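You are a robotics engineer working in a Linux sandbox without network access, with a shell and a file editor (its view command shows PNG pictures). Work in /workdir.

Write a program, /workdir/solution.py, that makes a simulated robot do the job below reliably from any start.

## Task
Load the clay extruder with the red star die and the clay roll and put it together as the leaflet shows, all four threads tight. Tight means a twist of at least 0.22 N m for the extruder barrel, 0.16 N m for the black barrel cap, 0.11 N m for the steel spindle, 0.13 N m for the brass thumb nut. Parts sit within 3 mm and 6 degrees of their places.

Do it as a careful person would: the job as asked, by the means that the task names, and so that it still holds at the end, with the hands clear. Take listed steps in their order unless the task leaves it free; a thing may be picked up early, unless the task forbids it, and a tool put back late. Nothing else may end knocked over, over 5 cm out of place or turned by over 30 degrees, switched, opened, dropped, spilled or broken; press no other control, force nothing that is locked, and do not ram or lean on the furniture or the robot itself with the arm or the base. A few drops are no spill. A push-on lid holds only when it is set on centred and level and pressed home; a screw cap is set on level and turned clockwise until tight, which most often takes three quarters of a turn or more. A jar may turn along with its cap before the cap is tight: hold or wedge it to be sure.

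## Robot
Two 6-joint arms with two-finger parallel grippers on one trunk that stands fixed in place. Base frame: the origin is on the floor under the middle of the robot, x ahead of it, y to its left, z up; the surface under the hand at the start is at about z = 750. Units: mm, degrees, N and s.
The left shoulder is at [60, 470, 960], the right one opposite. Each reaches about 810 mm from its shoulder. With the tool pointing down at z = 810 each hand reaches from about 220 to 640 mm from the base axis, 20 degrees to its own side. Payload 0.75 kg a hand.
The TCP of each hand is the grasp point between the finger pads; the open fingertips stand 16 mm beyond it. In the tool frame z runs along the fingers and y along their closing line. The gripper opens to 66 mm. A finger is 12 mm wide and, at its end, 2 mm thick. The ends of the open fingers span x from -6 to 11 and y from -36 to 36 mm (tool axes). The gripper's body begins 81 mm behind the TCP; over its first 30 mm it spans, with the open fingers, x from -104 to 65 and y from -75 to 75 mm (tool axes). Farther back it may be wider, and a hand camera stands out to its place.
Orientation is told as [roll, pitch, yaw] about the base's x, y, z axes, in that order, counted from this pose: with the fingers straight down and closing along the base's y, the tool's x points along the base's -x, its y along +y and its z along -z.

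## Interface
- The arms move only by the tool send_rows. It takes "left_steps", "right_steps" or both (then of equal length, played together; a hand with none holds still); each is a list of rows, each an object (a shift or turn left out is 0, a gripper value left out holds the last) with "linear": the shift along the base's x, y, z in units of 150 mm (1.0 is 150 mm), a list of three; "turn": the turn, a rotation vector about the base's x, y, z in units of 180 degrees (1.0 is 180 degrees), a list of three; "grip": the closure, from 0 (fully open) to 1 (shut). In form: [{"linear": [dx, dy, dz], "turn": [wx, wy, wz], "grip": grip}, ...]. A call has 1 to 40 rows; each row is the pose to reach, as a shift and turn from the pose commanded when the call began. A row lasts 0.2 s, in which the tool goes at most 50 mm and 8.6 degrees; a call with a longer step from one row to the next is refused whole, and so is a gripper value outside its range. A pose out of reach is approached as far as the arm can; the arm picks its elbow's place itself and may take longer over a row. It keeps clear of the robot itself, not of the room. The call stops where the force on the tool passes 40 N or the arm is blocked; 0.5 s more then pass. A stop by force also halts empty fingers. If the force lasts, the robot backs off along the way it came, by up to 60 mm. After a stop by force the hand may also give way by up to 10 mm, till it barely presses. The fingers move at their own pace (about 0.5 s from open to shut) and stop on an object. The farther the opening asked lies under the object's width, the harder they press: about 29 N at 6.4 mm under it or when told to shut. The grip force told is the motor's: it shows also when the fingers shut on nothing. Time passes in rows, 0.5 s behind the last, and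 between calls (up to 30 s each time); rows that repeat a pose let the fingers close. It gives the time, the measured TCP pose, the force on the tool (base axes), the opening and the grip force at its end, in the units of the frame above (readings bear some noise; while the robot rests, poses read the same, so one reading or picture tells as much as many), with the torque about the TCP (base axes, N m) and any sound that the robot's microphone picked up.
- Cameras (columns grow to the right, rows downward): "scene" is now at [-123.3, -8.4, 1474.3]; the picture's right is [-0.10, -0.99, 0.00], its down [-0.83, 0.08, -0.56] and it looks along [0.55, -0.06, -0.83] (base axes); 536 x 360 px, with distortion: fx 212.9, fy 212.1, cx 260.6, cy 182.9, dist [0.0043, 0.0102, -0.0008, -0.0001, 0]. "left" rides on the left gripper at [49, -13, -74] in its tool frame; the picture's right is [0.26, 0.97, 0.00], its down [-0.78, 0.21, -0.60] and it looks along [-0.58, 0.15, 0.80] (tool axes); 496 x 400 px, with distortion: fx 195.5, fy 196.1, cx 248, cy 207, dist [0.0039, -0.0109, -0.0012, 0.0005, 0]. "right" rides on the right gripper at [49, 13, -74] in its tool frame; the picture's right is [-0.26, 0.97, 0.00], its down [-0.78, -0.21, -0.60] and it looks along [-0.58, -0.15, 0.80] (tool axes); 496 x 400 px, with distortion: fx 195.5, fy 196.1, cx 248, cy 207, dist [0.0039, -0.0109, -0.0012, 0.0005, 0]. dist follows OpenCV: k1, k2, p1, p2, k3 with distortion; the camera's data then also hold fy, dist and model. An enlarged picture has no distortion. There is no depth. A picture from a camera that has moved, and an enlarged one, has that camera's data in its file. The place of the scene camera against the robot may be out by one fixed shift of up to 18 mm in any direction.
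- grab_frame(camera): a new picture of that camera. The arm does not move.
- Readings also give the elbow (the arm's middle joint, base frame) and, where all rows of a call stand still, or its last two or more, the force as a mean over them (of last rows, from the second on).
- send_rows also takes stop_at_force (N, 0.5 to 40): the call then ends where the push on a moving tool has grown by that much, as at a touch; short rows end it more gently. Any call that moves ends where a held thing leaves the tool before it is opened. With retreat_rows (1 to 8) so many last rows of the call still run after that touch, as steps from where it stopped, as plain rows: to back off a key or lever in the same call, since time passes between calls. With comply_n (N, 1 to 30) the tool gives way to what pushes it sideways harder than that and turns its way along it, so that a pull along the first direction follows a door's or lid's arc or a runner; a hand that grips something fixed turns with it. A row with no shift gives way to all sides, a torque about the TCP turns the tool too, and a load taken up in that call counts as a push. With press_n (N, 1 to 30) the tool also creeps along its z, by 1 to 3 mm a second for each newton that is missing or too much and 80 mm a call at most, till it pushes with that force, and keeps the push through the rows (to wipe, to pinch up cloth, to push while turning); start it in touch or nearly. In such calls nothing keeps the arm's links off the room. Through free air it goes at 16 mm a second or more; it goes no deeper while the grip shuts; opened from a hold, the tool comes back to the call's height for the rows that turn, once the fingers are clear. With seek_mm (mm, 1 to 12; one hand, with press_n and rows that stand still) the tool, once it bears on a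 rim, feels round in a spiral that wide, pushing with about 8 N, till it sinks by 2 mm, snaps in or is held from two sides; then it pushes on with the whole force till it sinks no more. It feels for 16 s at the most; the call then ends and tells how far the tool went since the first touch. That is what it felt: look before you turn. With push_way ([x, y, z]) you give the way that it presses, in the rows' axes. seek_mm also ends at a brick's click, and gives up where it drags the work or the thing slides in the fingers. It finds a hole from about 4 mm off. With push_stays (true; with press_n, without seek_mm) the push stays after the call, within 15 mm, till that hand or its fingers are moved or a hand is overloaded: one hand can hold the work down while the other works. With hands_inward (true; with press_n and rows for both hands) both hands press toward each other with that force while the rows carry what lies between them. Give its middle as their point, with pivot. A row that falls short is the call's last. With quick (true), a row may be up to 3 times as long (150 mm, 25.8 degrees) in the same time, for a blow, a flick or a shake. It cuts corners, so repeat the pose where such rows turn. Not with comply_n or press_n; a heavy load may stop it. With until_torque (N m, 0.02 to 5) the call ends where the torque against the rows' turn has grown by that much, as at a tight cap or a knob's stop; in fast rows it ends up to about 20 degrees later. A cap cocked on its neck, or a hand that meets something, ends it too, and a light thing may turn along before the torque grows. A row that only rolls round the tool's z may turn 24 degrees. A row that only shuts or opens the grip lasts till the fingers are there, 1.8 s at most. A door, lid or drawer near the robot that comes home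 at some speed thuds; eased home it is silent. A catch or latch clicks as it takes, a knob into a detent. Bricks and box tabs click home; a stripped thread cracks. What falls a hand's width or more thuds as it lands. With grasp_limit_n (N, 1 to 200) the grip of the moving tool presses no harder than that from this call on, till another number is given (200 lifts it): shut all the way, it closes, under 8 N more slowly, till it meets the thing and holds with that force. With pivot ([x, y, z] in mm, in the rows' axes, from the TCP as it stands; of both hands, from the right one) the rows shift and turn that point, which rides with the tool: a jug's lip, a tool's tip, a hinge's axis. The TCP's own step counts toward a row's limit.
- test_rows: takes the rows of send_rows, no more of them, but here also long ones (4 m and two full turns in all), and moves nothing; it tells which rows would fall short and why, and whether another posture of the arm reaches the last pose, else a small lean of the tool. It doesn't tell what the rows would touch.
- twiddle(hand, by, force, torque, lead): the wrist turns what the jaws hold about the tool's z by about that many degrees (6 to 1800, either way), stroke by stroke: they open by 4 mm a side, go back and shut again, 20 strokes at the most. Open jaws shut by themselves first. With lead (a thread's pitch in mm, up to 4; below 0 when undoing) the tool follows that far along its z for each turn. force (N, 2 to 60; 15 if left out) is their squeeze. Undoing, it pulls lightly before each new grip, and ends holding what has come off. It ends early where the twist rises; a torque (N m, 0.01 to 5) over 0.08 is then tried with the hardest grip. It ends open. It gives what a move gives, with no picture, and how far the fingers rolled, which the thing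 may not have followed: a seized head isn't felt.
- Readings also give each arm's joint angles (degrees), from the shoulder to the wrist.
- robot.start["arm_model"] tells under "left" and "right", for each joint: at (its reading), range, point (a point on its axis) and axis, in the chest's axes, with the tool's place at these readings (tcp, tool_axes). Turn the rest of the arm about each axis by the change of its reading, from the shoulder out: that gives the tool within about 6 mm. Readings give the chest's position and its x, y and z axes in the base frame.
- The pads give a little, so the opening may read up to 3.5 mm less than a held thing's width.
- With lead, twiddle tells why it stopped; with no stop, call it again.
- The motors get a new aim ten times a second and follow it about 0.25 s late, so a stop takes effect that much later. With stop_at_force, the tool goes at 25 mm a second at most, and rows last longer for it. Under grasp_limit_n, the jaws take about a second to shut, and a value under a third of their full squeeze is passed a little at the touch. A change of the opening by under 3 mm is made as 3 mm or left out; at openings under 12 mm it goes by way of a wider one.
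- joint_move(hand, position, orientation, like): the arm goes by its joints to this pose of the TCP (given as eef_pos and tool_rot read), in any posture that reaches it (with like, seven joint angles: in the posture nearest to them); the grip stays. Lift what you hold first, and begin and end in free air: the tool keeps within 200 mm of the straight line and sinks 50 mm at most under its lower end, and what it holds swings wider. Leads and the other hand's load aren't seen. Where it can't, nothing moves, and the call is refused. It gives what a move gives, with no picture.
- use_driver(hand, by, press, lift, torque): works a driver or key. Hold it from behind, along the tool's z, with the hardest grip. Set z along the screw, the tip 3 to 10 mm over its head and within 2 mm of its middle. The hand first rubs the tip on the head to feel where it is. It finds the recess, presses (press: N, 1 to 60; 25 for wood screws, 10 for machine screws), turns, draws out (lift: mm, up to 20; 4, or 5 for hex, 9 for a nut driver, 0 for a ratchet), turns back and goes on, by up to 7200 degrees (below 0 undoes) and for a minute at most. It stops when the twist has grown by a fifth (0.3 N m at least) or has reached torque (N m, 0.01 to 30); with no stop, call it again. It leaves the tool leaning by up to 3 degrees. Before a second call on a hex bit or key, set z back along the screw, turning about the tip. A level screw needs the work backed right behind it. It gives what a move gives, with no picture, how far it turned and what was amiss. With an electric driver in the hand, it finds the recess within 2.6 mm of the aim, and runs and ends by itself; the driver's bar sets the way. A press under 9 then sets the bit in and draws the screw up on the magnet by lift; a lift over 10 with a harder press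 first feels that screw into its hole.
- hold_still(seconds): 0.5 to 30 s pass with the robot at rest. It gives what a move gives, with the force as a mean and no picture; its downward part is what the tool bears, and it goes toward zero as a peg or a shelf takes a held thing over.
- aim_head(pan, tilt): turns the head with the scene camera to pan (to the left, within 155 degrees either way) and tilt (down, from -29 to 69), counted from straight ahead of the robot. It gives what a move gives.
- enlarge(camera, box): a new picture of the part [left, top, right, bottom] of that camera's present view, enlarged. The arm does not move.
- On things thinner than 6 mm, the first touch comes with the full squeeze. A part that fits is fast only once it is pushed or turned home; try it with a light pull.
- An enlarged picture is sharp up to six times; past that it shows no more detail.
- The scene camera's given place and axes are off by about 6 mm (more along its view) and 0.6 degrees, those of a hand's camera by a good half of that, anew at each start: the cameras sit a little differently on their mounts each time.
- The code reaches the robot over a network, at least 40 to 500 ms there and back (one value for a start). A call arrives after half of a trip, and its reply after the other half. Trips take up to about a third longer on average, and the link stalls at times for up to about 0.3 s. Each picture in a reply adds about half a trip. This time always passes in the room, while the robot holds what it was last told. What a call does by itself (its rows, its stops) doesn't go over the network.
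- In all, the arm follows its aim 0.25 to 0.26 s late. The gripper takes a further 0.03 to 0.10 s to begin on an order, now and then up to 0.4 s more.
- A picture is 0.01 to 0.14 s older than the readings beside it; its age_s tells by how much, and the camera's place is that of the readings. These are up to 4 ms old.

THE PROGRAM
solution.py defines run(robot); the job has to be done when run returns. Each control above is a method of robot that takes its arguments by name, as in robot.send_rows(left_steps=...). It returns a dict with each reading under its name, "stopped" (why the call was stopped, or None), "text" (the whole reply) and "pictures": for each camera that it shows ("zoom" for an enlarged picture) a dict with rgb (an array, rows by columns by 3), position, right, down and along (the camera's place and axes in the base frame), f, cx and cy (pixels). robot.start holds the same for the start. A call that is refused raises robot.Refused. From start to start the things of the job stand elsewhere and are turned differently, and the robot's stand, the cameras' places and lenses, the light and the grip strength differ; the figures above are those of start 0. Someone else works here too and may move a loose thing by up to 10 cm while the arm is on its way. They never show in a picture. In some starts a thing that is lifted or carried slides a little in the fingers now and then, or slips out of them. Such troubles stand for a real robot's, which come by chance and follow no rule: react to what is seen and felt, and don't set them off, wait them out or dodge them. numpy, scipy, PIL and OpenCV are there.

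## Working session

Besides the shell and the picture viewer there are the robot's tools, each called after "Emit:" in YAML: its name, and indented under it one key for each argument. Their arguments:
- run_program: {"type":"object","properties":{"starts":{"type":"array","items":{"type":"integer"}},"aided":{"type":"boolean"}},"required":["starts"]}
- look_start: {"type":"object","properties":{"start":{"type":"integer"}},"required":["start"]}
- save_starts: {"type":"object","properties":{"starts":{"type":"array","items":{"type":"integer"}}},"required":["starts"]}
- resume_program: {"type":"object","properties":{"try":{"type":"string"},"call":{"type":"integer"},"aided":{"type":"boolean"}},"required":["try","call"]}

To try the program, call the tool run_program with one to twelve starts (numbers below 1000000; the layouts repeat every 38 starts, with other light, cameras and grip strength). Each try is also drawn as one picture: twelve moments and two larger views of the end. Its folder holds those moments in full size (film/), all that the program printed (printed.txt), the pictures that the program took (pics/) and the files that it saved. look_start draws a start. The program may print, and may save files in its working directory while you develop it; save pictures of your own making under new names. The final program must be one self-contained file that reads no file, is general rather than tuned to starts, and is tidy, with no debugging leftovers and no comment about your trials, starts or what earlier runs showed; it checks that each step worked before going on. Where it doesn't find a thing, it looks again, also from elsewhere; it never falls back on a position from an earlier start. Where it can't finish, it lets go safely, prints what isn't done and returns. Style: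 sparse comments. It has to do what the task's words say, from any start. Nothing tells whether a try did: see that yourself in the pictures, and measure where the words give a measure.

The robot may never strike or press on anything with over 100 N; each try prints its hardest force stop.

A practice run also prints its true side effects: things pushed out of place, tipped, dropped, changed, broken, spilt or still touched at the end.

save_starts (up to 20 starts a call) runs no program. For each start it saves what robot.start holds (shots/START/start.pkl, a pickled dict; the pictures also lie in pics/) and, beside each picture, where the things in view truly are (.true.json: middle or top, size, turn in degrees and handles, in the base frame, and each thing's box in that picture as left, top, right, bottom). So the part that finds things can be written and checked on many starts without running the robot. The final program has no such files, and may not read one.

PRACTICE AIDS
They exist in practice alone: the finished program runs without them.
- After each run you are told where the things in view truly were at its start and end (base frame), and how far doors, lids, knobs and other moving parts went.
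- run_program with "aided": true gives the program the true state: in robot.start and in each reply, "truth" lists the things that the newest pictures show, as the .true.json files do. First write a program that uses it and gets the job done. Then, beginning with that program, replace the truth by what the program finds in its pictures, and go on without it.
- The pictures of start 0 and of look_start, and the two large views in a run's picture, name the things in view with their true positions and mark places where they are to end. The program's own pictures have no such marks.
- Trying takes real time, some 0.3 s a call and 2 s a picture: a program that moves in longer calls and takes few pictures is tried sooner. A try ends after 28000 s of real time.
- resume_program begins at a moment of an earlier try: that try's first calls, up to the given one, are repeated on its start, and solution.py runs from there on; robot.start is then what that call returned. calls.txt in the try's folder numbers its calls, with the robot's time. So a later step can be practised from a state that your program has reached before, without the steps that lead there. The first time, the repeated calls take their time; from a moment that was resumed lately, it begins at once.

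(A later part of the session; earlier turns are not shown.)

```bash
cd /workdir/runs; awk '/SAVED bar/{f=1} f' 058_start163/log.txt | grep -vE "settle|cal " | cut -c1-200 | head -230
```

```text
278|400 SAVED barrel
279|400 absent clay roll 0.0
survey sta0.87 die1.25 nut1.25 rol1.20 die1.17 bar1.16 pis1.15 cap1.11 spi0.96 sli0.94
287|400 plan clay roll 2.05 1.2 right 0 [-0.  0. 58.] None
291|412 look v27 clay roll 0.94 [1.7 2.6 0.1] [-0.6  1.5  1. ]
298|422 shut 26.9 3.3
299|425 lift 2.85
302|427 look v28 clay roll 1.0 [-0.2  1.1 -0. ] [-1.   0.3 -0.1]
306|431 look v29 barrel 0.88 [ 0.  -0.1 -0. ] [-0.2  0.4  0.2]
306|431 placing 0.61 [ 20.57  10.21 101.7   -0.56  66.65  -1.69]
310|435 look v30 clay roll 0.99 [0. 0. 0.] [0.1 0.1 0.3]
310|435 short 0.0
317|443 over [ 0.01  0.33 43.56] [0.05 0.09 0.03]
318|444 down 0 [ 1.   -0.59 36.13] [-0.11 -0.09  0.06] [1.7 1.  3.4]
319|445 down 0 [ 0.95  0.49 28.14] [ 0.14 -0.2   0.02] [1.5 0.  3.7]
320|446 down 0 [ 0.81 -0.1  21.25] [-0.   -0.15  0.07] [1.7 0.5 4.4]
321|448 down 0 [ 0.25 -0.52 12.87] [-0.06 -0.07  0.12] [2.3 0.4 3.3]
322|449 down 0 [ 0.87 -0.34  5.86] [-0.   -0.26 -0.02] [0.4 0.1 3.4]
323|450 down 0 [ 0.6  -0.46 -1.22] [-0.06 -0.17 -0.06] [ 1.1 -0.1  3.7]
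326|452 look v31 clay roll 0.98 [-0.1  0.2  0. ] [-0.2 -0.1 -0. ]
327|452 rest [ 0.67 -0.74 -1.27] 0.15 T(1,0) z113-169 yaw56 tilt0
survey sta0.87 die1.25 nut1.25 die1.17 bar1.16 pis1.15 cap1.13 spi0.97 sli0.94
341|459 inspect clay roll 1.0 [0. 0. 0.] 0.0 T(1,0) z84-140 yaw56 tilt0
341|459 SAVED roll
342|459 absent piston 0.0
survey sta0.85 nut1.25 die1.25 die1.17 bar1.16 pis1.15 cap1.14 spi0.96 sli0.93
350|459 plan piston 10.67 2.77 left 0 [-0.  0. 30.] [298.63  19.84 790.  ]
354|486 look v36 piston 0.97 [-0.  -0.1 -0. ] [ 0.8  0.  -0.1]
354|486 look v36 thumb nut 0.64 [-0.  0. -0.] [-0.8  0.  -0. ]
354|486 look v36 thumb nut 0.68 wide [-0.6  0.4  0.1]
360|494 shut 12.9 33.4
361|496 lift 4.0
364|498 look v37 piston 0.98 [-0.8 -1.4  0. ] [0.7 0.7 1. ]
367|501 look v38 piston 0.98 [-0.5 -0.4  0. ] [ 1.6 -0.5  0. ]
survey sta0.87 die1.25 nut1.23 pis1.20 die1.17 bar1.17 cap1.14 spi0.99 sli0.93
381|512 plan piston 4.18 2.77 right 0 [-0.  0. 30.] None
385|520 look v40 piston 0.98 [ 0.1 -0.   0.1] [0.9 1.1 0.2]
385|520 look v40 thumb nut 0.7 [-0.  0. -0.] [-0.2  0.  -0. ]
385|520 look v40 thumb nut 0.77 wide [-0.2  0.1 -0. ]
390|526 shut 12.9 33.2
391|529 lift 3.88
394|531 look v41 piston 0.99 [ 1.5 -0.7  0. ] [0.1 0.4 1.1]
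398|536 look v42 barrel 0.83 [ 0. -0. -0.] [-0.4  0.4  0.2]
398|536 placing 1.6 [20.46 12.03 99.36 -0.29 69.76 -2.16]
403|541 look v43 piston 1.0 [-0.1  0.1  0. ] [0.1 0.  0.2]
403|541 short 0.0
405|543 over [ 0.18  0.43 16.89] [ 0.05 -0.19  0.13]
406|544 down 0 [0.65 0.09 9.88] [ 0.07 -0.29  0.09] [0.8 2.1 3.9]
407|546 down 0 [0.58 0.03 2.89] [ 0.06 -0.29  0.14] [1.4 0.3 4.3]
408|547 down 0 [ 0.89  0.21 -1.53] [ 0.12 -0.48  0.11] [3.4 0.8 5.2]
411|549 look v44 piston 0.55 [-0.  0. -0.] [-0.  -0.   0.2]
413|551 look v45 piston 0.96 wide [-3.  -0.1  5.9]
414|551 rest [-1.65  1.    4.46] 1.05 T(0,0) z140-164 yaw-87 tilt1
survey sta0.87 die1.25 nut1.23 die1.17 bar1.16 cap1.13 spi1.00 sli0.94
428|558 inspect piston 1.0 [0. 0. 0.] -0.0 T(0,0) z140-164 yaw-87 tilt0
428|558 SAVED piston
429|558 look v48 barrel cap 0.22 [-0. -0.  0.] [-0.1 -0.  -0.4]
429|558 absent barrel cap 0.22
survey sta0.87 die1.25 nut1.25 die1.17 bar1.17 cap1.13 spi0.99 sli0.94
437|558 plan barrel cap 2.7 1.96 right 0 [-0.  0. 29.] None
442|571 look v50 barrel cap 0.92 [-0.  0. -0.] [0.4 0.5 0.5]
448|579 shut 46.5 32.6
449|581 lift 1.87
452|583 look v51 barrel cap 0.96 [-0.2  0.7 -0. ] [ 0.1 -0.1  1.3]
456|588 look v52 barrel 0.83 [-0.  -0.1 -0. ] [-0.5  0.1  0.3]
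456|588 placing 0.99 [ 20.39  10.18 100.68  -0.25  68.23  -2.05]
460|592 look v53 barrel cap 0.96 [-0. -0. -0.] [0.1 0.1 0.2]
460|592 short 0.0
462|594 over [0.28 0.25 9.25] [-0.03  0.08  0.04]
463|595 down 0 [ 0.42 -0.26  2.45] [-0.13  0.03  0.09] [-0.5 -1.7  2.8]
464|596 down 0 [0.53 0.32 0.13] [-0.07 -0.15  0.07] [3.2 0.6 9.4]
467|599 look v54 barrel cap 0.96 [-0.4  0.6 -0. ] [-0.1  0.  -0.1]
468|599 rest [0.33 0.08 0.26] 0.59 T(0,0) z149-189 yaw-114 tilt0
472|607 strokes right 0 2.65 120 [ 20.26  11.48 100.83   0.    67.69 -60.46] [ 20.26  11.48 100.83   0.    67.69  59.54]
476|612 look v55 barrel cap 1.0 [-0.1  0.1 -0. ] [0.5 0.9 0.1]
480|622 stroke 885.31 46.9 0.12 -0.06 [-0.1  -0.19 -1.33] 
481|631 stroke 765.31 46.5 0.07 -0.11 [ 0.09 -0.79  1.79] 
482|640 stroke 645.31 46.5 0.14 -0.04 [ 0.12 -0.39 -2.28] 
483|650 stroke 525.31 46.9 0.07 -0.09 [-0.41 -0.21  3.13] 
484|659 stroke 405.31 46.5 0.14 0.0 [ 0.13 -0.77 -2.33] 
485|669 stroke 285.31 46.5 0.04 -0.1 [ 0.1  -0.42  1.87] 
486|678 stroke 165.31 46.9 0.17 0.03 [ 0.13 -0.61 -2.21] 
487|687 stroke 45.31 46.5 0.07 -0.07 [-0.39 -0.13  1.42] 
489|694 stroke 20.0 46.5 0.26 0.12 [-0.08 -0.32 -1.5 ] T(0,0) z143-183 yaw-91 tilt0
491|696 stroke 10.0 46.5 0.31 0.17 [-0.08 -0.23 -1.36] T(0,0) z143-183 yaw-101 tilt0
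493|697 stroke 0.0 46.5 0.38 0.24 [-0.08 -0.23 -1.3 ] T(0,0) z143-183 yaw-111 tilt0
495|699 stroke -10.0 46.5 0.6 0.46 [ 0.22 -0.05 -1.32] T(0,0) z143-183 yaw-119 tilt0
497|701 stroke -20.0 46.5 0.68 0.54 [ 0.82 -0.27 -1.16] T(0,0) z143-183 yaw-119 tilt0
499|702 stroke -30.0 46.9 0.83 0.69 [-1.3  -0.46 -1.39] T(0,0) z143-183 yaw-122 tilt0
499|702 free 0.14
survey sta0.87 die1.25 nut1.23 bar1.18 die1.17 spi0.98 sli0.93
513|710 look v57 barrel cap 0.97 [0.1 0.1 0. ] [-0.2 -0.   0.2]
514|710 inspect barrel cap 0.97 [ 0.29 -0.06  0.16] 0.0 T(0,0) z143-183 yaw-122 tilt0
514|710 SAVED cap
515|710 look v58 spindle 0.15 [-0.  0.  0.] [0.2 0.2 0.4]
515|710 absent spindle 0.15
survey sta0.88 die1.25 nut1.23 die1.17 bar1.16 spi1.00 sli0.93
523|710 plan spindle 4.08 2.97 right -90 [-8.   0.  45.5] None
527|722 look v60 spindle 0.69 [-0.7 -0.6 -1.9] [ 0.5 -0.2  0.1]
527|722 look v60 spindle 0.7 wide [ 0.4 -0.6 -0. ]
532|729 shut 28.7 33.4
533|731 lift 3.03
536|734 look v61 spindle 0.81 [0.4 0.4 1.2] [ 0.2 -0.4 -1.1]
540|740 look v62 barrel cap 0.98 [-0.1  0.  -0. ] [-0.9  0.3 -0.1]
540|740 placing 1.23 [ 16.84   4.17 155.17  -7.18 -70.09   3.68]
547|747 look v63 spindle 0.7 [ 0.7 -0.  -0.1] [ 0.1  0.3 -0. ]
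549|749 look v64 spindle 0.82 wide [0.2 0.3 0.3]
549|749 short 0.0
551|751 over [-0.44 -0.1  14.3 ] [-0.14  0.81 -0.03]
552|752 down 0 [ 1.06 -0.01 10.31] [ 0.05 -0.37 -0.17] [1.2 0.5 7.5]
553|754 down 0 [0.57 0.87 2.63] [-0.15  0.23  0.22] [2.  4.  5.7]
554|755 down 0 [1.67 1.04 0.58] [ 0.12 -0.53  0.  ] [6.2 0.9 8.3]
557|757 look v65 spindle 0.81 [-0.5  0.2 -0. ] [ 0.6 -0.1 -0.2]
558|757 rest [ 2.33 -0.13  0.33] 0.52 T(0,0) z171-242 yaw-145 tilt0
562|765 strokes right 0 2.62 120 [ 20.33   8.7   95.13   0.    76.17 -60.34] [20.33  8.7  95.13  0.   76.17 59.66]
568|774 look v66 spindle 0.81 [ 0. -0.  0.] [ 0.2  0.2 -0.1]
572|784 stroke 1244.84 28.7 0.09 -0.09 [ 0.13  0.05 -1.07] 
573|794 stroke 1124.84 28.7 0.14 -0.04 [0.01 0.1  0.79] 
574|803 stroke 1004.84 29.0 0.16 -0.02 [ 1.03 -0.84  0.28] 
575|812 stroke 884.84 28.7 0.08 -0.09 [ 0.62  0.29 -2.28] 
576|821 stroke 764.84 28.7 0.06 -0.1 [ 0.43 -0.15  1.9 ] 
577|830 stroke 644.84 29.0 0.13 -0.02 [ 0.33  0.3  -2.47] 
578|840 stroke 524.84 28.7 0.1 -0.04 [ 0.43 -0.26  2.67] 
579|849 stroke 404.84 28.7 0.11 -0.03 [ 0.92 -0.51 -0.83] 
580|858 stroke 284.84 29.0 0.08 -0.05 [ 0.34 -0.09  0.08] 
581|867 stroke 164.84 28.7 0.11 -0.01 [ 0.73 -0.1  -0.79] 
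582|876 stroke 44.84 28.7 0.13 0.02 [ 0.53 -0.29  1.46] 
584|883 stroke 20.0 29.0 0.17 0.05 [-0.08 -0.49 -2.45] T(0,0) z165-236 yaw-122 tilt0
586|884 stroke 10.0 29.0 0.27 0.14 [-0.47 -0.39 -2.11] T(0,0) z165-236 yaw-132 tilt0
588|886 stroke 0.0 29.0 0.23 0.1 [-0.47 -0.2  -1.98] T(0,0) z165-236 yaw-138 tilt0
590|888 stroke -10.0 28.7 0.29 0.16 [-0.37 -0.1  -1.87] T(0,0) z165-236 yaw-143 tilt0
592|890 stroke -20.0 28.7 0.41 0.28 [ 0.13  0.09 -1.7 ] T(0,0) z165-236 yaw-146 tilt0
594|891 stroke -30.0 28.7 0.17 0.04 [ 0.33  0.09 -1.81] T(0,-1) z165-236 yaw-145 tilt0
594|891 free 0.13
601|900 look v67 spindle 0.88 [ 0. -0.  0.] [ 0.4  0.1 -0.1]
604|901 square 0.93 24.65 -144.72 T(0,0) z165-236 yaw-145 tilt0
survey sta0.88 die1.25 nut1.23 die1.19 bar1.15 sli0.94
614|903 look v70 spindle 0.87 [-0.  -0.1 -0. ] [ 1.7 -0.9 -2.8]
615|903 inspect spindle 0.87 [-0.94  1.73 -2.78] -24.65 T(0,0) z165-236 yaw-145 tilt0
615|903 SAVED spindle
616|903 look v71 handle bar 0.42 wide [-1.8  1.5 -0.2]
616|903 absent handle bar 0.42
survey sta0.87 die1.25 nut1.23 die1.19 bar1.17 sli0.93
624|903 plan handle bar 2.63 1.25 right 0 [-0.  0. 18.] None
629|917 look v73 handle bar 0.16 [0.4 0.4 0. ] [ 0.   0.1 -0.3]
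629|917 look v73 handle bar 0.2 wide [-0.3  0.1  0.2]
629|917 look v73 handle bar 0.3 wide [-10.2   4.8  37.6]
629|917 TROUBLE the handle bar is not where it was fetch/pick/sight Trouble
survey sta0.88 die1.25 nut1.25 die1.19 bar0.96 sli0.92 sta0.88 die1.25 nut1.23 die1.19 bar1.18 sli0.92
649|926 plan handle bar 3.49 1.89 right 15 [ 3.47  0.   18.96] None
654|938 look v76 handle bar 0.79 [-1.1  1.  -0.2] [ 0.8  0.8 -2.1]
654|938 look v76 handle bar 0.7 wide [0.3 0.3 1.6]
661|947 shut 20.6 33.3
662|949 lift 2.55
665|952 look v77 handle bar 0.95 [0.4 0.  0.1] [ 0.5 -0.3  0.7]
668|957 look v78 spindle 0.72 [-0.  0.  0.] [ 0.   0.4 -0. ]
671|958 square 0.89 0.74 -144.04 T(0,0) z165-236 yaw-145 tilt0
671|958 placing 0.7 [ 22.22  18.88  78.37  -3.56  97.61 -13.67]
675|964 look v80 handle bar 0.9 [ 0.5 -0.2  0.1] [-0.1  0.3  0.5]
675|964 short 0.0
677|966 over [-0.1  -0.74 25.55] [-0.14  0.21 -0.17]
678|968 down 0 [ 0.92 -0.15 20.25] [ 0.14 -0.22 -0.03] [12.1  4.8  2.6]
679|969 down 0 [ 0.71 -0.67 13.54] [ 0.06 -0.27 -0.05] [ 2.5 -0.2  3.8]
680|970 down 0 [ 0.18 -0.42  6.86] [-0.1  -0.24 -0.26] [2.4 0.3 3.6]
681|971 down 0 [0.11 0.23 0.24] [ 0.09 -0.36 -0.13] [1.4 1.1 4.4]
684|973 look v81 handle bar 0.9 [-0.2  0.3 -0.1] [ 0.1 -0.   0.1]
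685|973 rest [0.66 0.1  0.1 ] 0.11 T(1,-1) z214-227 yaw-145 tilt0
survey sta0.88 die1.25 nut1.23 die1.17 sli0.92
698|981 look v83 handle bar 0.89 wide [-2.8  1.7  3.8]
699|981 inspect handle bar 0.89 [ 1.25 -3.03  3.84] 179.84 T(0,-1) z213-225 yaw-145 tilt0
699|981 SAVED bar
700|981 look v84 thumb nut 0.34 [-0. -0. -0.] [-0.1 -0.1 -0.3]
700|981 absent thumb nut 0.34
survey sta0.87 die1.25 nut1.23 die1.17 sli0.92
708|981 plan thumb nut 2.99 1.89 right 0 [-0.   0.  18.5] None
713|995 look v86 thumb nut 0.94 [-0.  0. -0.] [ 0.5  0.7 -0.2]
713|995 chamfer 0.056471657 [-42.87 -27.42 148.39]
718|1001 shut 25.9 32.5
719|1003 lift 2.57
722|1005 look v87 thumb nut 1.0 [-0.4  0.7 -0. ] [-0.2  0.1  1. ]
726|1010 look v88 spindle 0.93 [-0.  0. -0.] [-0.3  0.8  0. ]
726|1010 placing 0.95 [20.46  6.67 91.39 -0.15 80.43 -3.36]
730|1013 look v89 thumb nut 0.99 [ 0.  -0.2 -0. ] [ 0.1 -0.   0.2]
730|1013 short 0.0
732|1016 over [ 0.2  -0.64  9.35] [-0.2  -0.    0.14]
733|1017 down 0 [ 0.18 -0.21  3.02] [-0.   -0.24  0.09] [1.4 0.  3.3]
734|1018 down 0 [ 0.72  0.18 -0.29] [ 0.03 -0.33  0.07] [ 3.3  0.6 12.3]
737|1020 look v90 thumb nut 1.0 [-0.5  1.4 -0. ] [-0.1 -0.   0.1]
738|1020 rest [ 0.21 -0.1   0.01] 1.2 T(1,-1) z231-244 yaw-28 tilt0
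742|1029 strokes right 0 2.62 120 [ 20.38   7.76  90.66   0.    81.57 -60.61] [20.38  7.76 90.66  0.   81.57 59.39]
746|1034 look v91 thumb nut 0.98 [-0.  0. -0.] [ 0.2  0.1 -0.1]
750|1044 stroke 1965.23 25.9 0.08 -0.1 [ 0.45 -0.47  0.08] 
751|1053 stroke 1845.23 25.5 0.1 -0.08 [ 0.75 -0.69 -1.39] 
752|1062 stroke 1725.23 25.5 0.11 -0.07 [-0.45 -0.77  1.98] 
753|1072 stroke 1605.23 25.9 0.06 -0.08 [ 0.15 -0.38 -1.69] 
754|1081 stroke 1485.23 25.5 0.08 -0.03 [ 0.06 -0.86  1.57] 
755|1090 stroke 1365.23 25.5 0.13 0.02 [ 0.35 -0.1  -1.53] 
756|1099 stroke 1245.23 25.9 0.1 -0.01 [ 0.06 -1.04  1.45] 
757|1108 stroke 1125.23 25.5 0.12 0.01 [ 0.35 -0.19 -1.55] 
758|1118 stroke 1005.23 25.5 0.13 0.02 [ 0.55 -0.79  2.05] 
759|1126 stroke 885.23 25.9 0.11 -0.0 [-0.04 -0.18 -1.68] 
760|1136 stroke 765.23 25.5 0.06 -0.05 [-0.15 -0.11  0.  ] 
761|1144 stroke 645.23 25.5 0.14 0.03 [ 0.06 -0.18 -1.41] 
762|1154 stroke 525.23 25.9 0.11 0.0 [ 0.35 -0.61  0.55] 
763|1163 stroke 405.23 25.5 0.14 0.03 [ 0.36 -0.26 -0.52] 
764|1172 stroke 285.23 25.5 0.13 0.02 [-0.85 -0.02  2.46] 
765|1181 stroke 165.23 25.9 0.13 0.02 [-0.23 -0.07 -1.66] 
766|1190 stroke 45.23 25.5 0.09 -0.03 [ 0.05 -0.11  0.03] 
768|1197 stroke 20.0 25.5 0.14 0.03 [0.26 0.23 0.62] T(0,0) z225-238 yaw-3 tilt0
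770|1198 stroke 10.0 25.5 0.21 0.09 [0.46 0.22 0.42] T(0,0) z225-238 yaw-13 tilt0
772|1200 stroke 0.0 25.5 0.35 0.23 [-0.14 -0.27  0.48] T(0,0) z225-238 yaw-20 tilt0
774|1202 stroke -10.0 25.5 0.47 0.35 [-0.74 -0.57  0.4 ] T(0,0) z225-238 yaw-25 tilt0
776|1203 stroke -20.0 25.5 0.27 0.15 [-2.65 -0.67  0.33] T(0,0) z225-238 yaw-25 tilt0
778|1205 stroke -30.0 24.8 0.27 0.15 [-4.35 -0.55  0.3 ] T(1,0) z225-238 yaw-25 tilt0
779|1207 TROUBLE the thumb nut is not between the fingers screw Trouble
survey sta0.88 die1.25 die1.19 sli0.93
792|1214 look v93 thumb nut 0.94 [-0. -0.  0.] [-3.   2.  -3.4]
792|1214 fallen? thumb nut 0.17 0.6
792|1214 strokes right 15 2.97 120 [ 26.74  13.8   83.42 -12.1   91.67 -53.5 ] [13.93 13.96 83.19 11.95 91.95 52.55]
796|1223 look v94 thumb nut 0.95 [0. 0. 0.] [ 0.1 -0.  -0. ]
801|1231 stroke -40.0 25.5 0.47 0.29 [-0.92 -1.45  0.27] T(0,0) z225-238 yaw-25 tilt0
803|1233 stroke -50.0 25.5 0.34 0.16 [-2.26 -3.18  0.11] T(0,0) z225-238 yaw-26 tilt0
805|1235 stroke -60.0 24.8 0.27 0.09 [-3.72 -4.43 -0.07] T(1,0) z225-238 yaw-26 tilt0
807|1236 stroke -70.0 23.4 0.14 -0.04 [-4.62 -4.57  0.46] T(1,1) z225-238 yaw-26 tilt0
808|1238 TROUBLE the thumb nut is not between the fingers screw Trouble
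   # 809 send_rows stopped: stopped in row 2 (right hand): the held thing left the tool; the commanded pose is now the measured one
809|1240 TROUBLE the right arm: stopped in row 2 (right hand): the held thing left the tool; the commanded pose is now the measured one let_go/relax/follow/check Trouble
survey sta0.88 die1.25 die1.19 sli0.93
822|1246 look v96 thumb nut 1.0 [-0. -0. -0.] [ 1.7 -1.  -1.9]
822|1246 fallen? thumb nut 0.17 0.6
```

```bash
cd /workdir/runs; awk '/^822\|/{f=1} f' 058_start163/log.txt | grep -E "stroke|TROUBLE|free|inspect|SAVED" | cut -c1-150 | head -90; echo; for d in 058_start*; do echo == $d; awk '/SAVED bar/{n++} n>=2' $d/log.txt | grep -E " stroke " | awk '$3<25' | cut -d' ' -f3- | sed 's/T(.*yaw/ yaw/; s/ tilt0//' | head -12; done 2>/dev/null | head -150
```

```text
822|1246 strokes right -15 3.04 120 [ 13.14   3.83  96.86  14.42  73.97 -70.96] [ 27.46   3.69  97.03 -14.34  73.72  70.09]
832|1265 stroke -80.0 25.5 0.41 0.23 [-0.42 -2.59 -1.59] T(0,1) z225-238 yaw-26 tilt0
834|1267 stroke -90.0 25.2 0.27 0.09 [-1.79 -4.15 -1.92] T(0,0) z225-238 yaw-26 tilt0
836|1268 stroke -100.0 24.5 0.09 -0.09 [-3.54 -5.38 -1.93] T(0,0) z225-238 yaw-26 tilt0
838|1270 stroke -110.0 23.1 0.36 0.18 [-5.16 -5.67 -1.66] T(1,0) z225-238 yaw-26 tilt0
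839|1272 TROUBLE the thumb nut is not between the fingers screw Trouble
852|1278 strokes right -28 3.43 120 [  6.73   1.89 102.44  28.72  69.82 -82.57] [ 33.94   1.75 102.62 -28.69  69.54  82.11]
861|1295 stroke -120.0 25.5 0.39 0.21 [-1.04 -3.12 -1.17] T(0,0) z225-238 yaw-27 tilt0
863|1297 stroke -130.0 25.2 0.38 0.2 [-2.28 -4.4  -1.2 ] T(1,0) z225-238 yaw-27 tilt0
865|1298 stroke -140.0 24.8 0.46 0.28 [-3.91 -5.47 -1.24] T(0,0) z225-238 yaw-27 tilt0
867|1300 stroke -150.0 23.4 0.37 0.19 [-3.71 -5.32 -0.3 ] T(3,1) z225-239 yaw-27 tilt1
868|1302 TROUBLE the right arm: stopped in row 5 (right hand): the held thing left the tool; the commanded pose is now the measured one screw/follow/c
881|1308 strokes right 0 3.62 120 [ 20.37   8.38  89.83   0.    81.78 -60.36] [20.37  8.38 89.83  0.   81.78 59.64]
890|1326 stroke -160.0 25.5 0.4 0.22 [-0.45 -1.13 -1.01] T(0,0) z225-238 yaw-27 tilt0
892|1327 stroke -170.0 25.5 0.25 0.07 [-1.55 -2.6  -0.89] T(0,1) z225-238 yaw-27 tilt0
894|1329 stroke -180.0 25.2 0.41 0.23 [-2.45 -3.68 -1.33] T(0,0) z225-238 yaw-28 tilt0
896|1330 stroke -190.0 24.1 0.31 0.13 [-3.86 -4.07 -0.59] T(1,0) z225-238 yaw-28 tilt0
897|1332 TROUBLE the thumb nut is not between the fingers screw Trouble
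910|1338 strokes right 15 3.98 120 [ 26.78  14.55  82.33 -12.06  92.07 -53.26] [14.07 14.6  82.27 12.02 92.14 53.02]
919|1357 stroke -200.0 25.5 0.44 0.26 [-0.71 -0.92 -0.06] T(0,0) z225-238 yaw-28 tilt0
921|1358 stroke -210.0 25.5 0.22 0.04 [-1.75 -2.84 -0.15] T(0,0) z225-238 yaw-28 tilt0
923|1360 stroke -220.0 25.2 0.45 0.27 [-3.52 -3.82 -0.34] T(1,0) z225-238 yaw-29 tilt0
925|1362 stroke -230.0 23.8 0.28 0.1 [-4.71 -4.17  0.29] T(1,1) z225-238 yaw-29 tilt0
926|1363 TROUBLE the thumb nut is not between the fingers screw Trouble
927|1365 TROUBLE the right arm: stopped in row 2 (right hand): the held thing left the tool; the commanded pose is now the measured one let_go/relax/f
940|1372 strokes right -15 4.04 120 [ 13.35   4.42  96.11  14.36  74.01 -70.41] [ 27.54   4.41  96.11 -14.36  74.    70.4 ]
949|1389 stroke -240.0 25.5 0.4 0.22 [-0.3  -1.91 -1.48] T(0,0) z225-238 yaw-29 tilt0
951|1391 stroke -250.0 25.5 0.2 0.02 [-1.72 -3.53 -1.46] T(0,0) z225-238 yaw-29 tilt0
953|1393 stroke -260.0 25.2 0.34 0.16 [-2.95 -4.65 -1.47] T(0,0) z225-238 yaw-29 tilt0
955|1394 stroke -270.0 23.8 0.3 0.12 [-4.75 -5.09 -1.44] T(1,0) z225-238 yaw-29 tilt0
956|1396 TROUBLE the thumb nut is not between the fingers screw Trouble
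969|1402 strokes right -40 4.37 90 [ 23.09 -13.48 124.13 -10.12  30.    14.81] [ 38.34  16.76  86.74 -36.34  93.8  116.31]
978|1420 stroke -280.0 25.5 0.27 0.09 [ 0.51  0.17 -1.67] T(0,0) z225-238 yaw-30 tilt0
980|1421 stroke -290.0 25.5 0.3 0.12 [ 0.32  0.39 -1.83] T(0,0) z225-238 yaw-30 tilt0
982|1423 stroke -300.0 25.5 0.23 0.05 [-0.23  0.41 -1.95] T(0,0) z225-238 yaw-30 tilt0
984|1425 stroke -310.0 25.9 0.42 0.24 [-0.8   0.88 -2.06] T(0,0) z225-238 yaw-30 tilt0
986|1427 stroke -359.0 25.9 0.46 0.28 [ 0.25  2.91 -2.04] T(0,0) z225-238 yaw-31 tilt0
988|1434 stroke -408.0 25.9 0.29 0.11 [ 0.13  0.44 -0.42] T(0,0) z225-238 yaw-31 tilt0
990|1439 stroke -457.0 25.9 0.4 0.22 [0.28 0.41 0.09] T(0,0) z225-238 yaw-31 tilt0
990|1439 free 0.18
1005|1447 inspect thumb nut 0.97 [-0.77  1.86 -1.95] 0.0 T(0,0) z225-238 yaw-31 tilt0
1005|1447 SAVED nut
1086|1539 inspect catch slide 0.9780526 [-0.5   0.01 -0.  ] 1.5 T(-3,14) z12-28 yaw10 tilt0
1086|1539 SAVED slide

== 058_start152
17.9 25.5 0.19 0.01 [ 0.53 -0.34  0.04]  yaw-50
7.9 25.5 0.15 -0.03 [ 0.56 -0.17 -0.03]  yaw-60
-2.1 25.5 0.14 -0.04 [ 0.72 -0.27  0.05]  yaw-70
-12.1 25.5 0.12 -0.06 [ 0.67 -0.45 -0.18]  yaw-80
-22.1 25.5 0.2 0.02 [ 0.52 -0.42  0.06]  yaw-90
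-32.1 25.5 0.35 0.17 [ 0.57 -0.37  0.04]  yaw-99
-42.1 25.5 0.36 0.18 [0.35 0.11 0.12]  yaw-103
-52.1 25.5 0.38 0.2 [ 0.38 -0.94  0.32]  yaw-103
-62.1 25.9 0.44 0.26 [-0.77 -0.36 -0.98]  yaw-103
-111.1 25.9 0.29 0.11 [ 0.43 -0.37 -0.75]  yaw-104
-160.1 25.5 0.38 0.2 [ 0.93 -0.55  0.61]  yaw-104
-209.1 25.5 0.28 0.1 [ 0.97 -0.75  0.4 ]  yaw-104
== 058_start154
20.08 25.7 0.13 -0.03 [-0.19 -1.86 -0.22]  yaw20
10.08 25.7 0.2 0.04 [-0.27 -1.5  -0.31]  yaw11
0.08 25.7 0.13 -0.03 [-0.98 -1.35 -0.17]  yaw0
-9.92 25.7 0.11 -0.05 [-1.08 -0.87 -0.28]  yaw-10
-19.92 25.7 0.16 0.0 [-1.47 -0.46  0.03]  yaw-19
-29.92 25.7 0.31 0.15 [-1.74 -0.35 -0.17]  yaw-29
-39.92 26.1 0.25 0.09 [-0.91  0.38 -0.04]  yaw-31
-49.92 25.7 0.26 0.1 [-0.94  0.77 -0.28]  yaw-31
-59.92 25.7 0.37 0.21 [-2.2   0.99 -0.36]  yaw-31
-69.92 25.7 0.19 0.03 [-0.08 -1.57  0.65]  yaw-31
-79.92 26.1 0.29 0.13 [ 0.04 -0.32  0.6 ]  yaw-31
-89.92 26.1 0.21 0.05 [-0.28 -0.15  0.72]  yaw-31
== 058_start155
20.0 25.5 0.21 0.03 [-0.46 -0.43  0.55]  yaw102
10.0 25.5 0.18 0.0 [-0.73 -0.1   0.19]  yaw92
0.0 25.5 0.14 -0.04 [-0.91 -0.08  0.23]  yaw82
-10.0 25.5 0.26 0.08 [-0.74  0.15 -0.07]  yaw72
-20.0 25.5 0.35 0.17 [-0.71 -0.38 -0.17]  yaw64
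-30.0 25.5 0.33 0.15 [-0.79  0.05 -0.08]  yaw62
-40.0 25.5 0.42 0.24 [-0.56 -0.54 -0.35]  yaw62
-50.0 26.0 0.43 0.25 [-0.63  0.11 -0.51]  yaw61
-91.8 25.5 0.38 0.2 [-0.46 -0.17  0.21]  yaw60
-133.6 25.5 0.33 0.15 [-1.2   0.1  -0.25]  yaw60
-175.4 25.5 0.34 0.16 [-0.93 -0.35  0.28]  yaw60
== 058_start156
17.72 25.5 0.17 0.02 [-0.88  0.39 -2.  ]  yaw-53
7.72 25.5 0.15 0.0 [-0.47  0.88 -1.91]  yaw-63
-2.28 25.5 0.14 -0.01 [-0.31  1.37 -1.7 ]  yaw-73
-12.28 25.5 0.15 0.0 [ 0.67  1.36 -1.7 ]  yaw-83
-22.28 25.8 0.29 0.14 [ 0.9   1.92 -1.72]  yaw-91
-32.28 25.5 0.24 0.09 [ 1.18  1.12 -1.31]  yaw-93
-42.28 25.8 0.38 0.23 [ 1.61  0.86 -0.82]  yaw-93
-52.28 26.1 0.3 0.15 [ 2.05  1.84 -0.71]  yaw-93
-62.28 25.8 0.25 0.1 [-1.48  0.23 -1.31]  yaw-93
-72.28 25.5 0.36 0.21 [-0.88  0.6  -1.19]  yaw-93
-121.28 25.5 0.27 0.12 [ 1.56  0.53 -0.08]  yaw-94
-170.28 26.1 0.07 -0.08 [0.94 0.7  0.76]  yaw-94
== 058_start157
20.0 25.6 0.15 -0.02 [-1.54 -0.35  0.05]  yaw-168
10.0 25.6 0.17 0.0 [-1.   -0.46 -0.16]  yaw-178
0.0 25.6 0.15 -0.02 [-1.72 -1.11  1.24]  yaw174
-10.0 25.6 0.2 0.03 [-1.7  -0.75  0.91]  yaw163
-20.0 25.6 0.23 0.06 [-1.5  -0.92  0.74]  yaw157
-30.0 25.4 0.29 0.12 [-0.89 -1.49  0.51]  yaw151
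-40.0 25.4 0.31 0.14 [-1.33 -0.68  0.35]  yaw151
-50.0 25.7 0.42 0.25 [-1.32 -0.97  0.25]  yaw151
-60.0 25.9 0.41 0.24 [-1.24 -0.58  0.2 ]  yaw150
-109.0 25.4 0.31 0.14 [-1.72 -0.53 -0.1 ]  yaw149
-158.0 25.4 0.11 -0.06 [-1.06 -0.96 -0.28]  yaw149
-207.0 25.4 0.31 0.14 [-1.06 -0.98  0.13]  yaw149
== 058_start158
17.94 25.5 0.2 0.03 [-1.42 -0.01  0.32]  yaw-5
7.94 25.5 0.16 -0.01 [-1.24  0.04  0.36]  yaw-15
-2.06 25.5 0.22 0.05 [-1.07  0.76  0.58]  yaw-25
-12.06 25.5 0.3 0.13 [-0.41  0.76  0.48]  yaw-33
-22.06 25.5 0.23 0.06 [-0.6   0.84  0.34]  yaw-33
-32.06 25.5 0.44 0.27 [0.15 0.04 0.23]  yaw-33
-42.06 25.9 0.4 0.23 [0.04 1.35 0.44]  yaw-35
-91.06 25.5 0.27 0.1 [-0.48  0.56  0.66]  yaw-36
-140.06 25.5 0.24 0.07 [-0.69  0.55 -0.04]  yaw-36
-189.06 25.5 0.21 0.04 [-0.37  0.16  0.26]  yaw-36
== 058_start160
18.07 25.5 0.17 -0.01 [-2.36 -0.3   0.54]  yaw97
8.07 25.5 0.18 0.0 [-1.84  0.37  0.5 ]  yaw87
-1.93 25.5 0.15 -0.03 [-1.57  0.77  0.34]  yaw77
-11.93 25.5 0.2 0.02 [-0.7   0.58  0.66]  yaw73
-21.93 25.6 0.36 0.18 [-0.08  0.54  0.42]  yaw68
-31.93 25.8 0.35 0.17 [-0.02  0.99  0.56]  yaw64
-41.93 25.8 0.31 0.13 [0.28 0.94 0.59]  yaw64
-51.93 25.6 0.35 0.17 [0.6  1.05 0.49]  yaw64
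-61.93 25.5 0.35 0.17 [-0.48 -0.73  0.26]  yaw64
-110.93 25.5 0.24 0.06 [-0.52  1.02  0.38]  yaw64
-159.93 25.5 0.29 0.11 [ 0.32 -0.44  0.01]  yaw63
-208.93 25.5 0.3 0.12 [ 0.1  -0.05  0.19]  yaw63
== 058_start161
17.97 25.5 0.18 -0.04 [-1.41 -0.63  1.08]  yaw107
7.97 25.5 0.21 -0.01 [-1.46 -0.65  1.01]  yaw97
-2.03 25.5 0.27 0.06 [-1.43 -0.35  0.85]  yaw88
-12.03 25.6 0.48 0.27 [-1.29 -0.52  0.84]  yaw82
-22.03 25.9 0.4 0.19 [-1.31 -0.52  0.65]  yaw80
-32.03 25.6 0.3 0.09 [-1.57 -0.1   0.81]  yaw80
-42.03 25.3 0.47 0.26 [-1.78 -0.23  0.55]  yaw79
-91.03 25.6 0.29 0.08 [-0.17 -1.53  0.8 ]  yaw79
-140.03 25.5 0.25 0.04 [ 0.13 -1.81 -0.1 ]  yaw78
-189.03 25.5 0.28 0.07 [-0.58 -0.94 -0.6 ]  yaw78
== 058_start163
20.0 25.5 0.14 0.03 [0.26 0.23 0.62]  yaw-3
10.0 25.5 0.21 0.09 [0.46 0.22 0.42]  yaw-13
0.0 25.5 0.35 0.23 [-0.14 -0.27  0.48]  yaw-20
-10.0 25.5 0.47 0.35 [-0.74 -0.57  0.4 ]  yaw-25
-20.0 25.5 0.27 0.15 [-2.65 -0.67  0.33]  yaw-25
-30.0 24.8 0.27 0.15 [-4.35 -0.55  0.3 ]  yaw-25
-40.0 25.5 0.47 0.29 [-0.92 -1.45  0.27]  yaw-25
-50.0 25.5 0.34 0.16 [-2.26 -3.18  0.11]  yaw-26
-60.0 24.8 0.27 0.09 [-3.72 -4.43 -0.07]  yaw-26
-70.0 23.4 0.14 -0.04 [-4.62 -4.57  0.46]  yaw-26
-80.0 25.5 0.41 0.23 [-0.42 -2.59 -1.59]  yaw-26
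-90.0 25.2 0.27 0.09 [-1.79 -4.15 -1.92]  yaw-26
== 058_start164
20.0 25.5 0.18 0.05 [-0.25  0.67 -0.02]  yaw89
10.0 25.5 0.21 0.08 [-0.11  0.98 -0.04]  yaw79
0.0 26.0 0.21 0.07 [-1.45 -0.45  0.11]  yaw70
-10.0 26.0 0.13 -0.01 [-1.27 -0.03 -0.03]  yaw59
-20.0 26.0 0.09 -0.05 [-1.17  0.27  0.03]  yaw50
-30.0 26.0 0.21 0.07 [-0.44  0.39 -0.11]  yaw40
-40.0 25.8 0.22 0.08 [-0.41  0.45  0.11]  yaw40
-50.0 25.5 0.32 0.18 [-0.26  0.77 -0.01]  yaw37
-60.0 25.5 0.33 0.2 [-0.15  1.21  0.23]  yaw33
-70.0 25.8 0.22 0.08 [-0.65 -0.35  0.42]  yaw33
-80.0 25.5 0.39 0.26 [-1.06  0.08  0.37]  yaw33
-130.0 25.5 0.31 0.18 [-0.06  0.61  0.73]  yaw33
== 058_start165
20.0 25.8 0.18 -0.03 [-0.54  0.5  -1.89]  yaw25
10.0 25.8 0.18 -0.03 [-0.29  0.24 -2.04]  yaw15
0.0 25.8 0.3 0.09 [ 0.24  0.6  -1.62]  yaw5
-10.0 25.8 0.41 0.2 [ 0.36  0.7  -1.5 ]  yaw-3
-20.0 25.8 0.27 0.06 [ 0.21  1.03 -1.43]  yaw-3
-30.0 25.5 0.29 0.08 [ 0.64  0.76 -1.17]  yaw-4
-40.0 25.5 0.08 -0.13 [ 1.23 -0.33 -1.12]  yaw-4
-50.0 25.5 0.42 0.21 [ 0.86  0.53 -1.  ]  yaw-4
-60.0 25.8 0.4 0.19 [ 1.34  1.56 -0.76]  yaw-4
-70.0 25.5 0.27 0.06 [-0.6   0.   -1.39]  yaw-4
-80.0 25.8 0.47 0.26 [-1.46  0.11 -1.12]  yaw-4
-129.0 25.8 0.31 0.1 [ 0.55  0.84 -0.33]  yaw-5
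== 058_start166
17.71 25.7 0.14 -0.02 [-1.35 -0.46  1.66]  yaw-121
7.71 25.7 0.11 -0.05 [-1.19  0.05  1.57]  yaw-131
-2.29 25.7 0.1 -0.06 [-1.29  0.34  1.3 ]  yaw-141
-12.29 25.7 0.28 0.12 [-1.09  0.04  0.94]  yaw-151
-22.29 25.7 0.4 0.24 [-0.98 -0.01  0.44]  yaw-158
-32.29 25.7 0.28 0.12 [-1.28  0.38  0.25]  yaw-159
-42.29 25.5 0.31 0.15 [-0.98  0.41  0.33]  yaw-159
-52.29 25.5 0.39 0.23 [-0.81  0.93  0.59]  yaw-160
-101.29 25.5 0.22 0.06 [-1.25 -0.01  0.51]  yaw-161
-150.29 25.5 0.16 0.0 [-0.71 -0.44 -0.27]  yaw-161
-199.29 25.5 0.31 0.15 [-1.54  0.69  0.31]  yaw-161
```

```bash
cd /workdir/dev; cat src/40_parts.py; grep -n "NUT" src/30_shapes.py
```

```text
# ---------------------------------------------------------------- the parts, each with z up as assembled

class Grip:
    """The fingers close along the part's y, on its point (x, 0, height), and their tips reach beyond that point."""

    def __init__(self, width, height, reach, pitch, x=0.0, cost=0.0, frame=np.eye(4), play=16):
        self.width, self.pitch, self.cost = width, pitch, cost
        self.opening = min(Arm.OPEN, width + play)
        self.kind = None
        self.tool = (frame @ shift(x, 0, height) @ spin(1, pitch) @ TOOL_DOWN
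                     @ shift(-2.5 * abs(np.sin(np.radians(pitch))), 0, reach - FINGER_TIP))

    def measured(self, tool, place):
        """This grip as it has come out."""
        grip = copy.copy(self)
        grip.tool = inv(place) @ tool
        return grip

    def slip(self, other):
        """How far the part moves from this grip to the other."""
        corners = self.kind.shape.corners
        return norm(carry(self.tool @ inv(other.tool), corners) - corners).max()

    def fits(self, width):
        return abs(width - self.width + 1.2) < 2.8


class Kind:
    """A part. Rests are the tilts at which it lies, shaky ones those at which it may land after a fall.

    Spare grips serve only to move it to a handier spot."""

    def __init__(self, name, shape, colour, rests, grips=(), spare=(), period=0, squeeze=200.0, shaky=()):
        self.name, self.shape, self.colour = name, shape, colour
        self.grips, self.spare = [*grips, *spare], spare
        self.period, self.squeeze = period, squeeze
        self.rests = [self.resting(tilt) for tilt in (*rests, *shaky)]
        self.firm_rests = self.rests[:len(rests)]
        self.turns = spin(2, np.arange(0, 360, period or 15))
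        for grip in self.grips:
            grip.kind = self

    def lyings(self, spot, rests):
        """Poses with the middle at that spot, turned every way."""
        turns = [spin(2, yaw) @ rest for rest in rests for yaw in (
            [0] if self.upright(rest) else np.arange(0, self.period or 360, 6))]
        return [pose(spot - carry(T, self.shape.middle)) @ T for T in turns]

    def distance(self, A, B):
        return norm(carry(A, self.shape.middle) - carry(B, self.shape.middle))

    def upright(self, T):
        """Whether this is a round thing that stands on an end."""
        return abs(T[2, 2]) > 0.99 and not self.period

    def resting(self, tilt):
        T = spin(1, tilt) @ pose(-self.shape.middle)
        return shift(z=-carry(T, self.shape.corners)[:, 2].min()) @ T


def grips(width, height, reach, pitches, cost=0.0, x=0.0, best=0):
    """A fan of grips; leaning ones sit higher, so that the fingertips stay level."""
    return [Grip(width, height + 3 * abs(np.sin(np.radians(2 * pitch))), reach, pitch, x,
                 cost + abs(abs(pitch) - best) / 30) for pitch in pitches]


def from_below(width, height):
    """Grips on a part that is upside down; the leaning ones can lay it on its side."""
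    return [Grip(width, height, 5, pitch, cost=3) for pitch in (132, -141, 180)]


FINGER_TIP = 16.0
FROM_ABOVE = (0, -15, 15, -28, 28, -40, -52)
LEANING = (-28, -40, -52)
ACROSS = (-90, 90, -75, 75, -60, 60, -105, 105, -120, 120)
SLANTING = (-45, 45, -135, 135)

STAND = Kind("stand", Shape(
    [(20, 62, 74), (7, 12, 52, 49), (7, 12, 52, -49)],
    [(-79.6, 79.6, -60, 60, 0, 12), (-59.7, 59.7, -28, 28, 52, 62), (28, 34, -40.5, 40.5, 12, 17),
     (-34, -28, -40.5, 40.5, 12, 17), (-34, 34, 40.5, 46, 12, 19.5)],
    [circle(11.7, 74), circle(10.2, 72.5)], 2), "green", [0], period=360)
DIE = Kind("red star die", Shape([(18.6, 8, 18), (9.6, 0, 8)]), "red", [0, 180, 90, 42],
           grips(37, 14, 5, FROM_ABOVE), grips(37, 13, 7, ACROSS, 2, best=90) + from_below(37, 10))
BARREL = Kind("barrel", Shape([(26, 0, 26), (18, 26, 92)], marks=[circle(20.9, 0), circle(14.7, 92)]), "grey",
              [97, 0, 180], grips(36, 50, 10, ACROSS, best=80) + grips(36, 72, 10, ACROSS, 0.7, best=80)
              + grips(36, 78, 10, FROM_ABOVE, 0.5) + grips(36, 66, 5, SLANTING + (-90, 90), 3, best=90))
CLAY = Kind("clay roll", Shape([(13.9, 2, 54), (12, 0, 56)], marks=[circle(12, 0), circle(12, 56)], rims=False),
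            "clay", [0, 90], grips(28, 48, 6, FROM_ABOVE) + grips(28, 38, 8, ACROSS, 1, best=75), squeeze=4.0)
PISTON = Kind("piston", Shape([(14.5, 0, 12), (7, 12, 24)]), "brass", [0, 90, 112, 180],
              grips(14, 19, 5, (0, -15, 15, 28)) + grips(14, 19.5, 5, LEANING, x=2.5),
              grips(29, 7, 7, ACROSS, 2, best=90) + grips(29, 5, 7, LEANING, 2, best=90) + from_below(29, 5))
CAP = Kind("barrel cap", Shape([(23.9, 0, 33), (10.9, 33, 40)], [], [circle(6.8, 40), circle(18.8, 0)], 0.8), "black",
           [0, 90, 180], grips(48, 22, 9, FROM_ABOVE) + grips(48, 18, 10, ACROSS, 2, best=90), from_below(48, 18))
SPINDLE = Kind("spindle", Shape([(4.5, 0, 37), (14.9, 37, 49), (5.6, 49, 59), (2.9, 59, 72)]), "grey", [90, -90],
               grips(30, 43, 8, ACROSS + SLANTING, best=75),
               grips(30, 43, 8, (-38, 38, -142, 142), 2, best=75)
               + grips(9, 27, 6, (-90, 90, -65, 65, -115, 115), 7, best=90)
               + [Grip(12, 12, 3, 0, cost=2, frame=shift(z=43) @ spin(0, side), play=30) for side in (-90, 90)],
               shaky=(117.5, 74.5))
HANDLE = Kind("handle bar", Shape([], [(-55, 55, -11, 11, 0, 12.3)], [rectangle(-5.4, 5.4, -5.4, 5.4, 12.3)], 1.2),
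              "orange", [0], [grip for pitches, cost, x in (
                  ((0, -15, 15, 28, 34), 0, 0), ((-28,), 1, 0), ((28, 34), 1.5, -18), ((34,), 3, -32), ((-40,), 4, -18),
                  ((-40, -52), 6, -32), ((-52,), 9, -42)) for grip in grips(22, 7, 5, pitches, cost, x)], period=180)
NUT = Kind("thumb nut", Shape([(13.2, 0, 13)], marks=[circle(3.3, 13), circle(4.5, 0)]), "brass", [0, 90, 180],
           grips(27, 7.5, 5, FROM_ABOVE), grips(27, 6.5, 7, ACROSS, 2, best=90) + from_below(27, 4))
SLIDE = Kind("catch slide", Shape([], [(-55.2, 55.2, -27, 27, 0, 16.3)], [rectangle(-51.2, 51.2, -23, 23, 16)], 2.4),
             "white", [0], [grip for pitches, cost in (((-28, -40), 0), ((-46,), 1), ((-52,), 4))
                            for grip in grips(54, 10.5, 5, pitches, cost, -46)],
             grips(54, 9, 5, FROM_ABOVE), period=180)
BLUE_DIE = Kind("blue die", DIE.shape, "blue", [0])
YELLOW_DIE = Kind("yellow die", DIE.shape, "yellow", [0])
BLADES = grips(0, 0, 0, FROM_ABOVE)
BRIDGE = Solid([STAND.shape.pieces[k] for k in (0, 1, 2, 4)])
SQUARE_CORNERS, SQUARE_EDGES = tapered_square((4.9, 49), (4.9, 58), (3.1, 60.6))
SQUARE = detail(Solid([SQUARE_CORNERS, drum_corners(2.9, 59, 72)]),
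                Shape([], [(-5, 5, -5, 5, 49, 61)], SQUARE_EDGES, rims=False))
LOOKALIKES = {PISTON: NUT, NUT: PISTON}
LOOSE = (SLIDE, HANDLE, BLUE_DIE, YELLOW_DIE, DIE, CLAY, CAP, BARREL, NUT, PISTON, SPINDLE)
```

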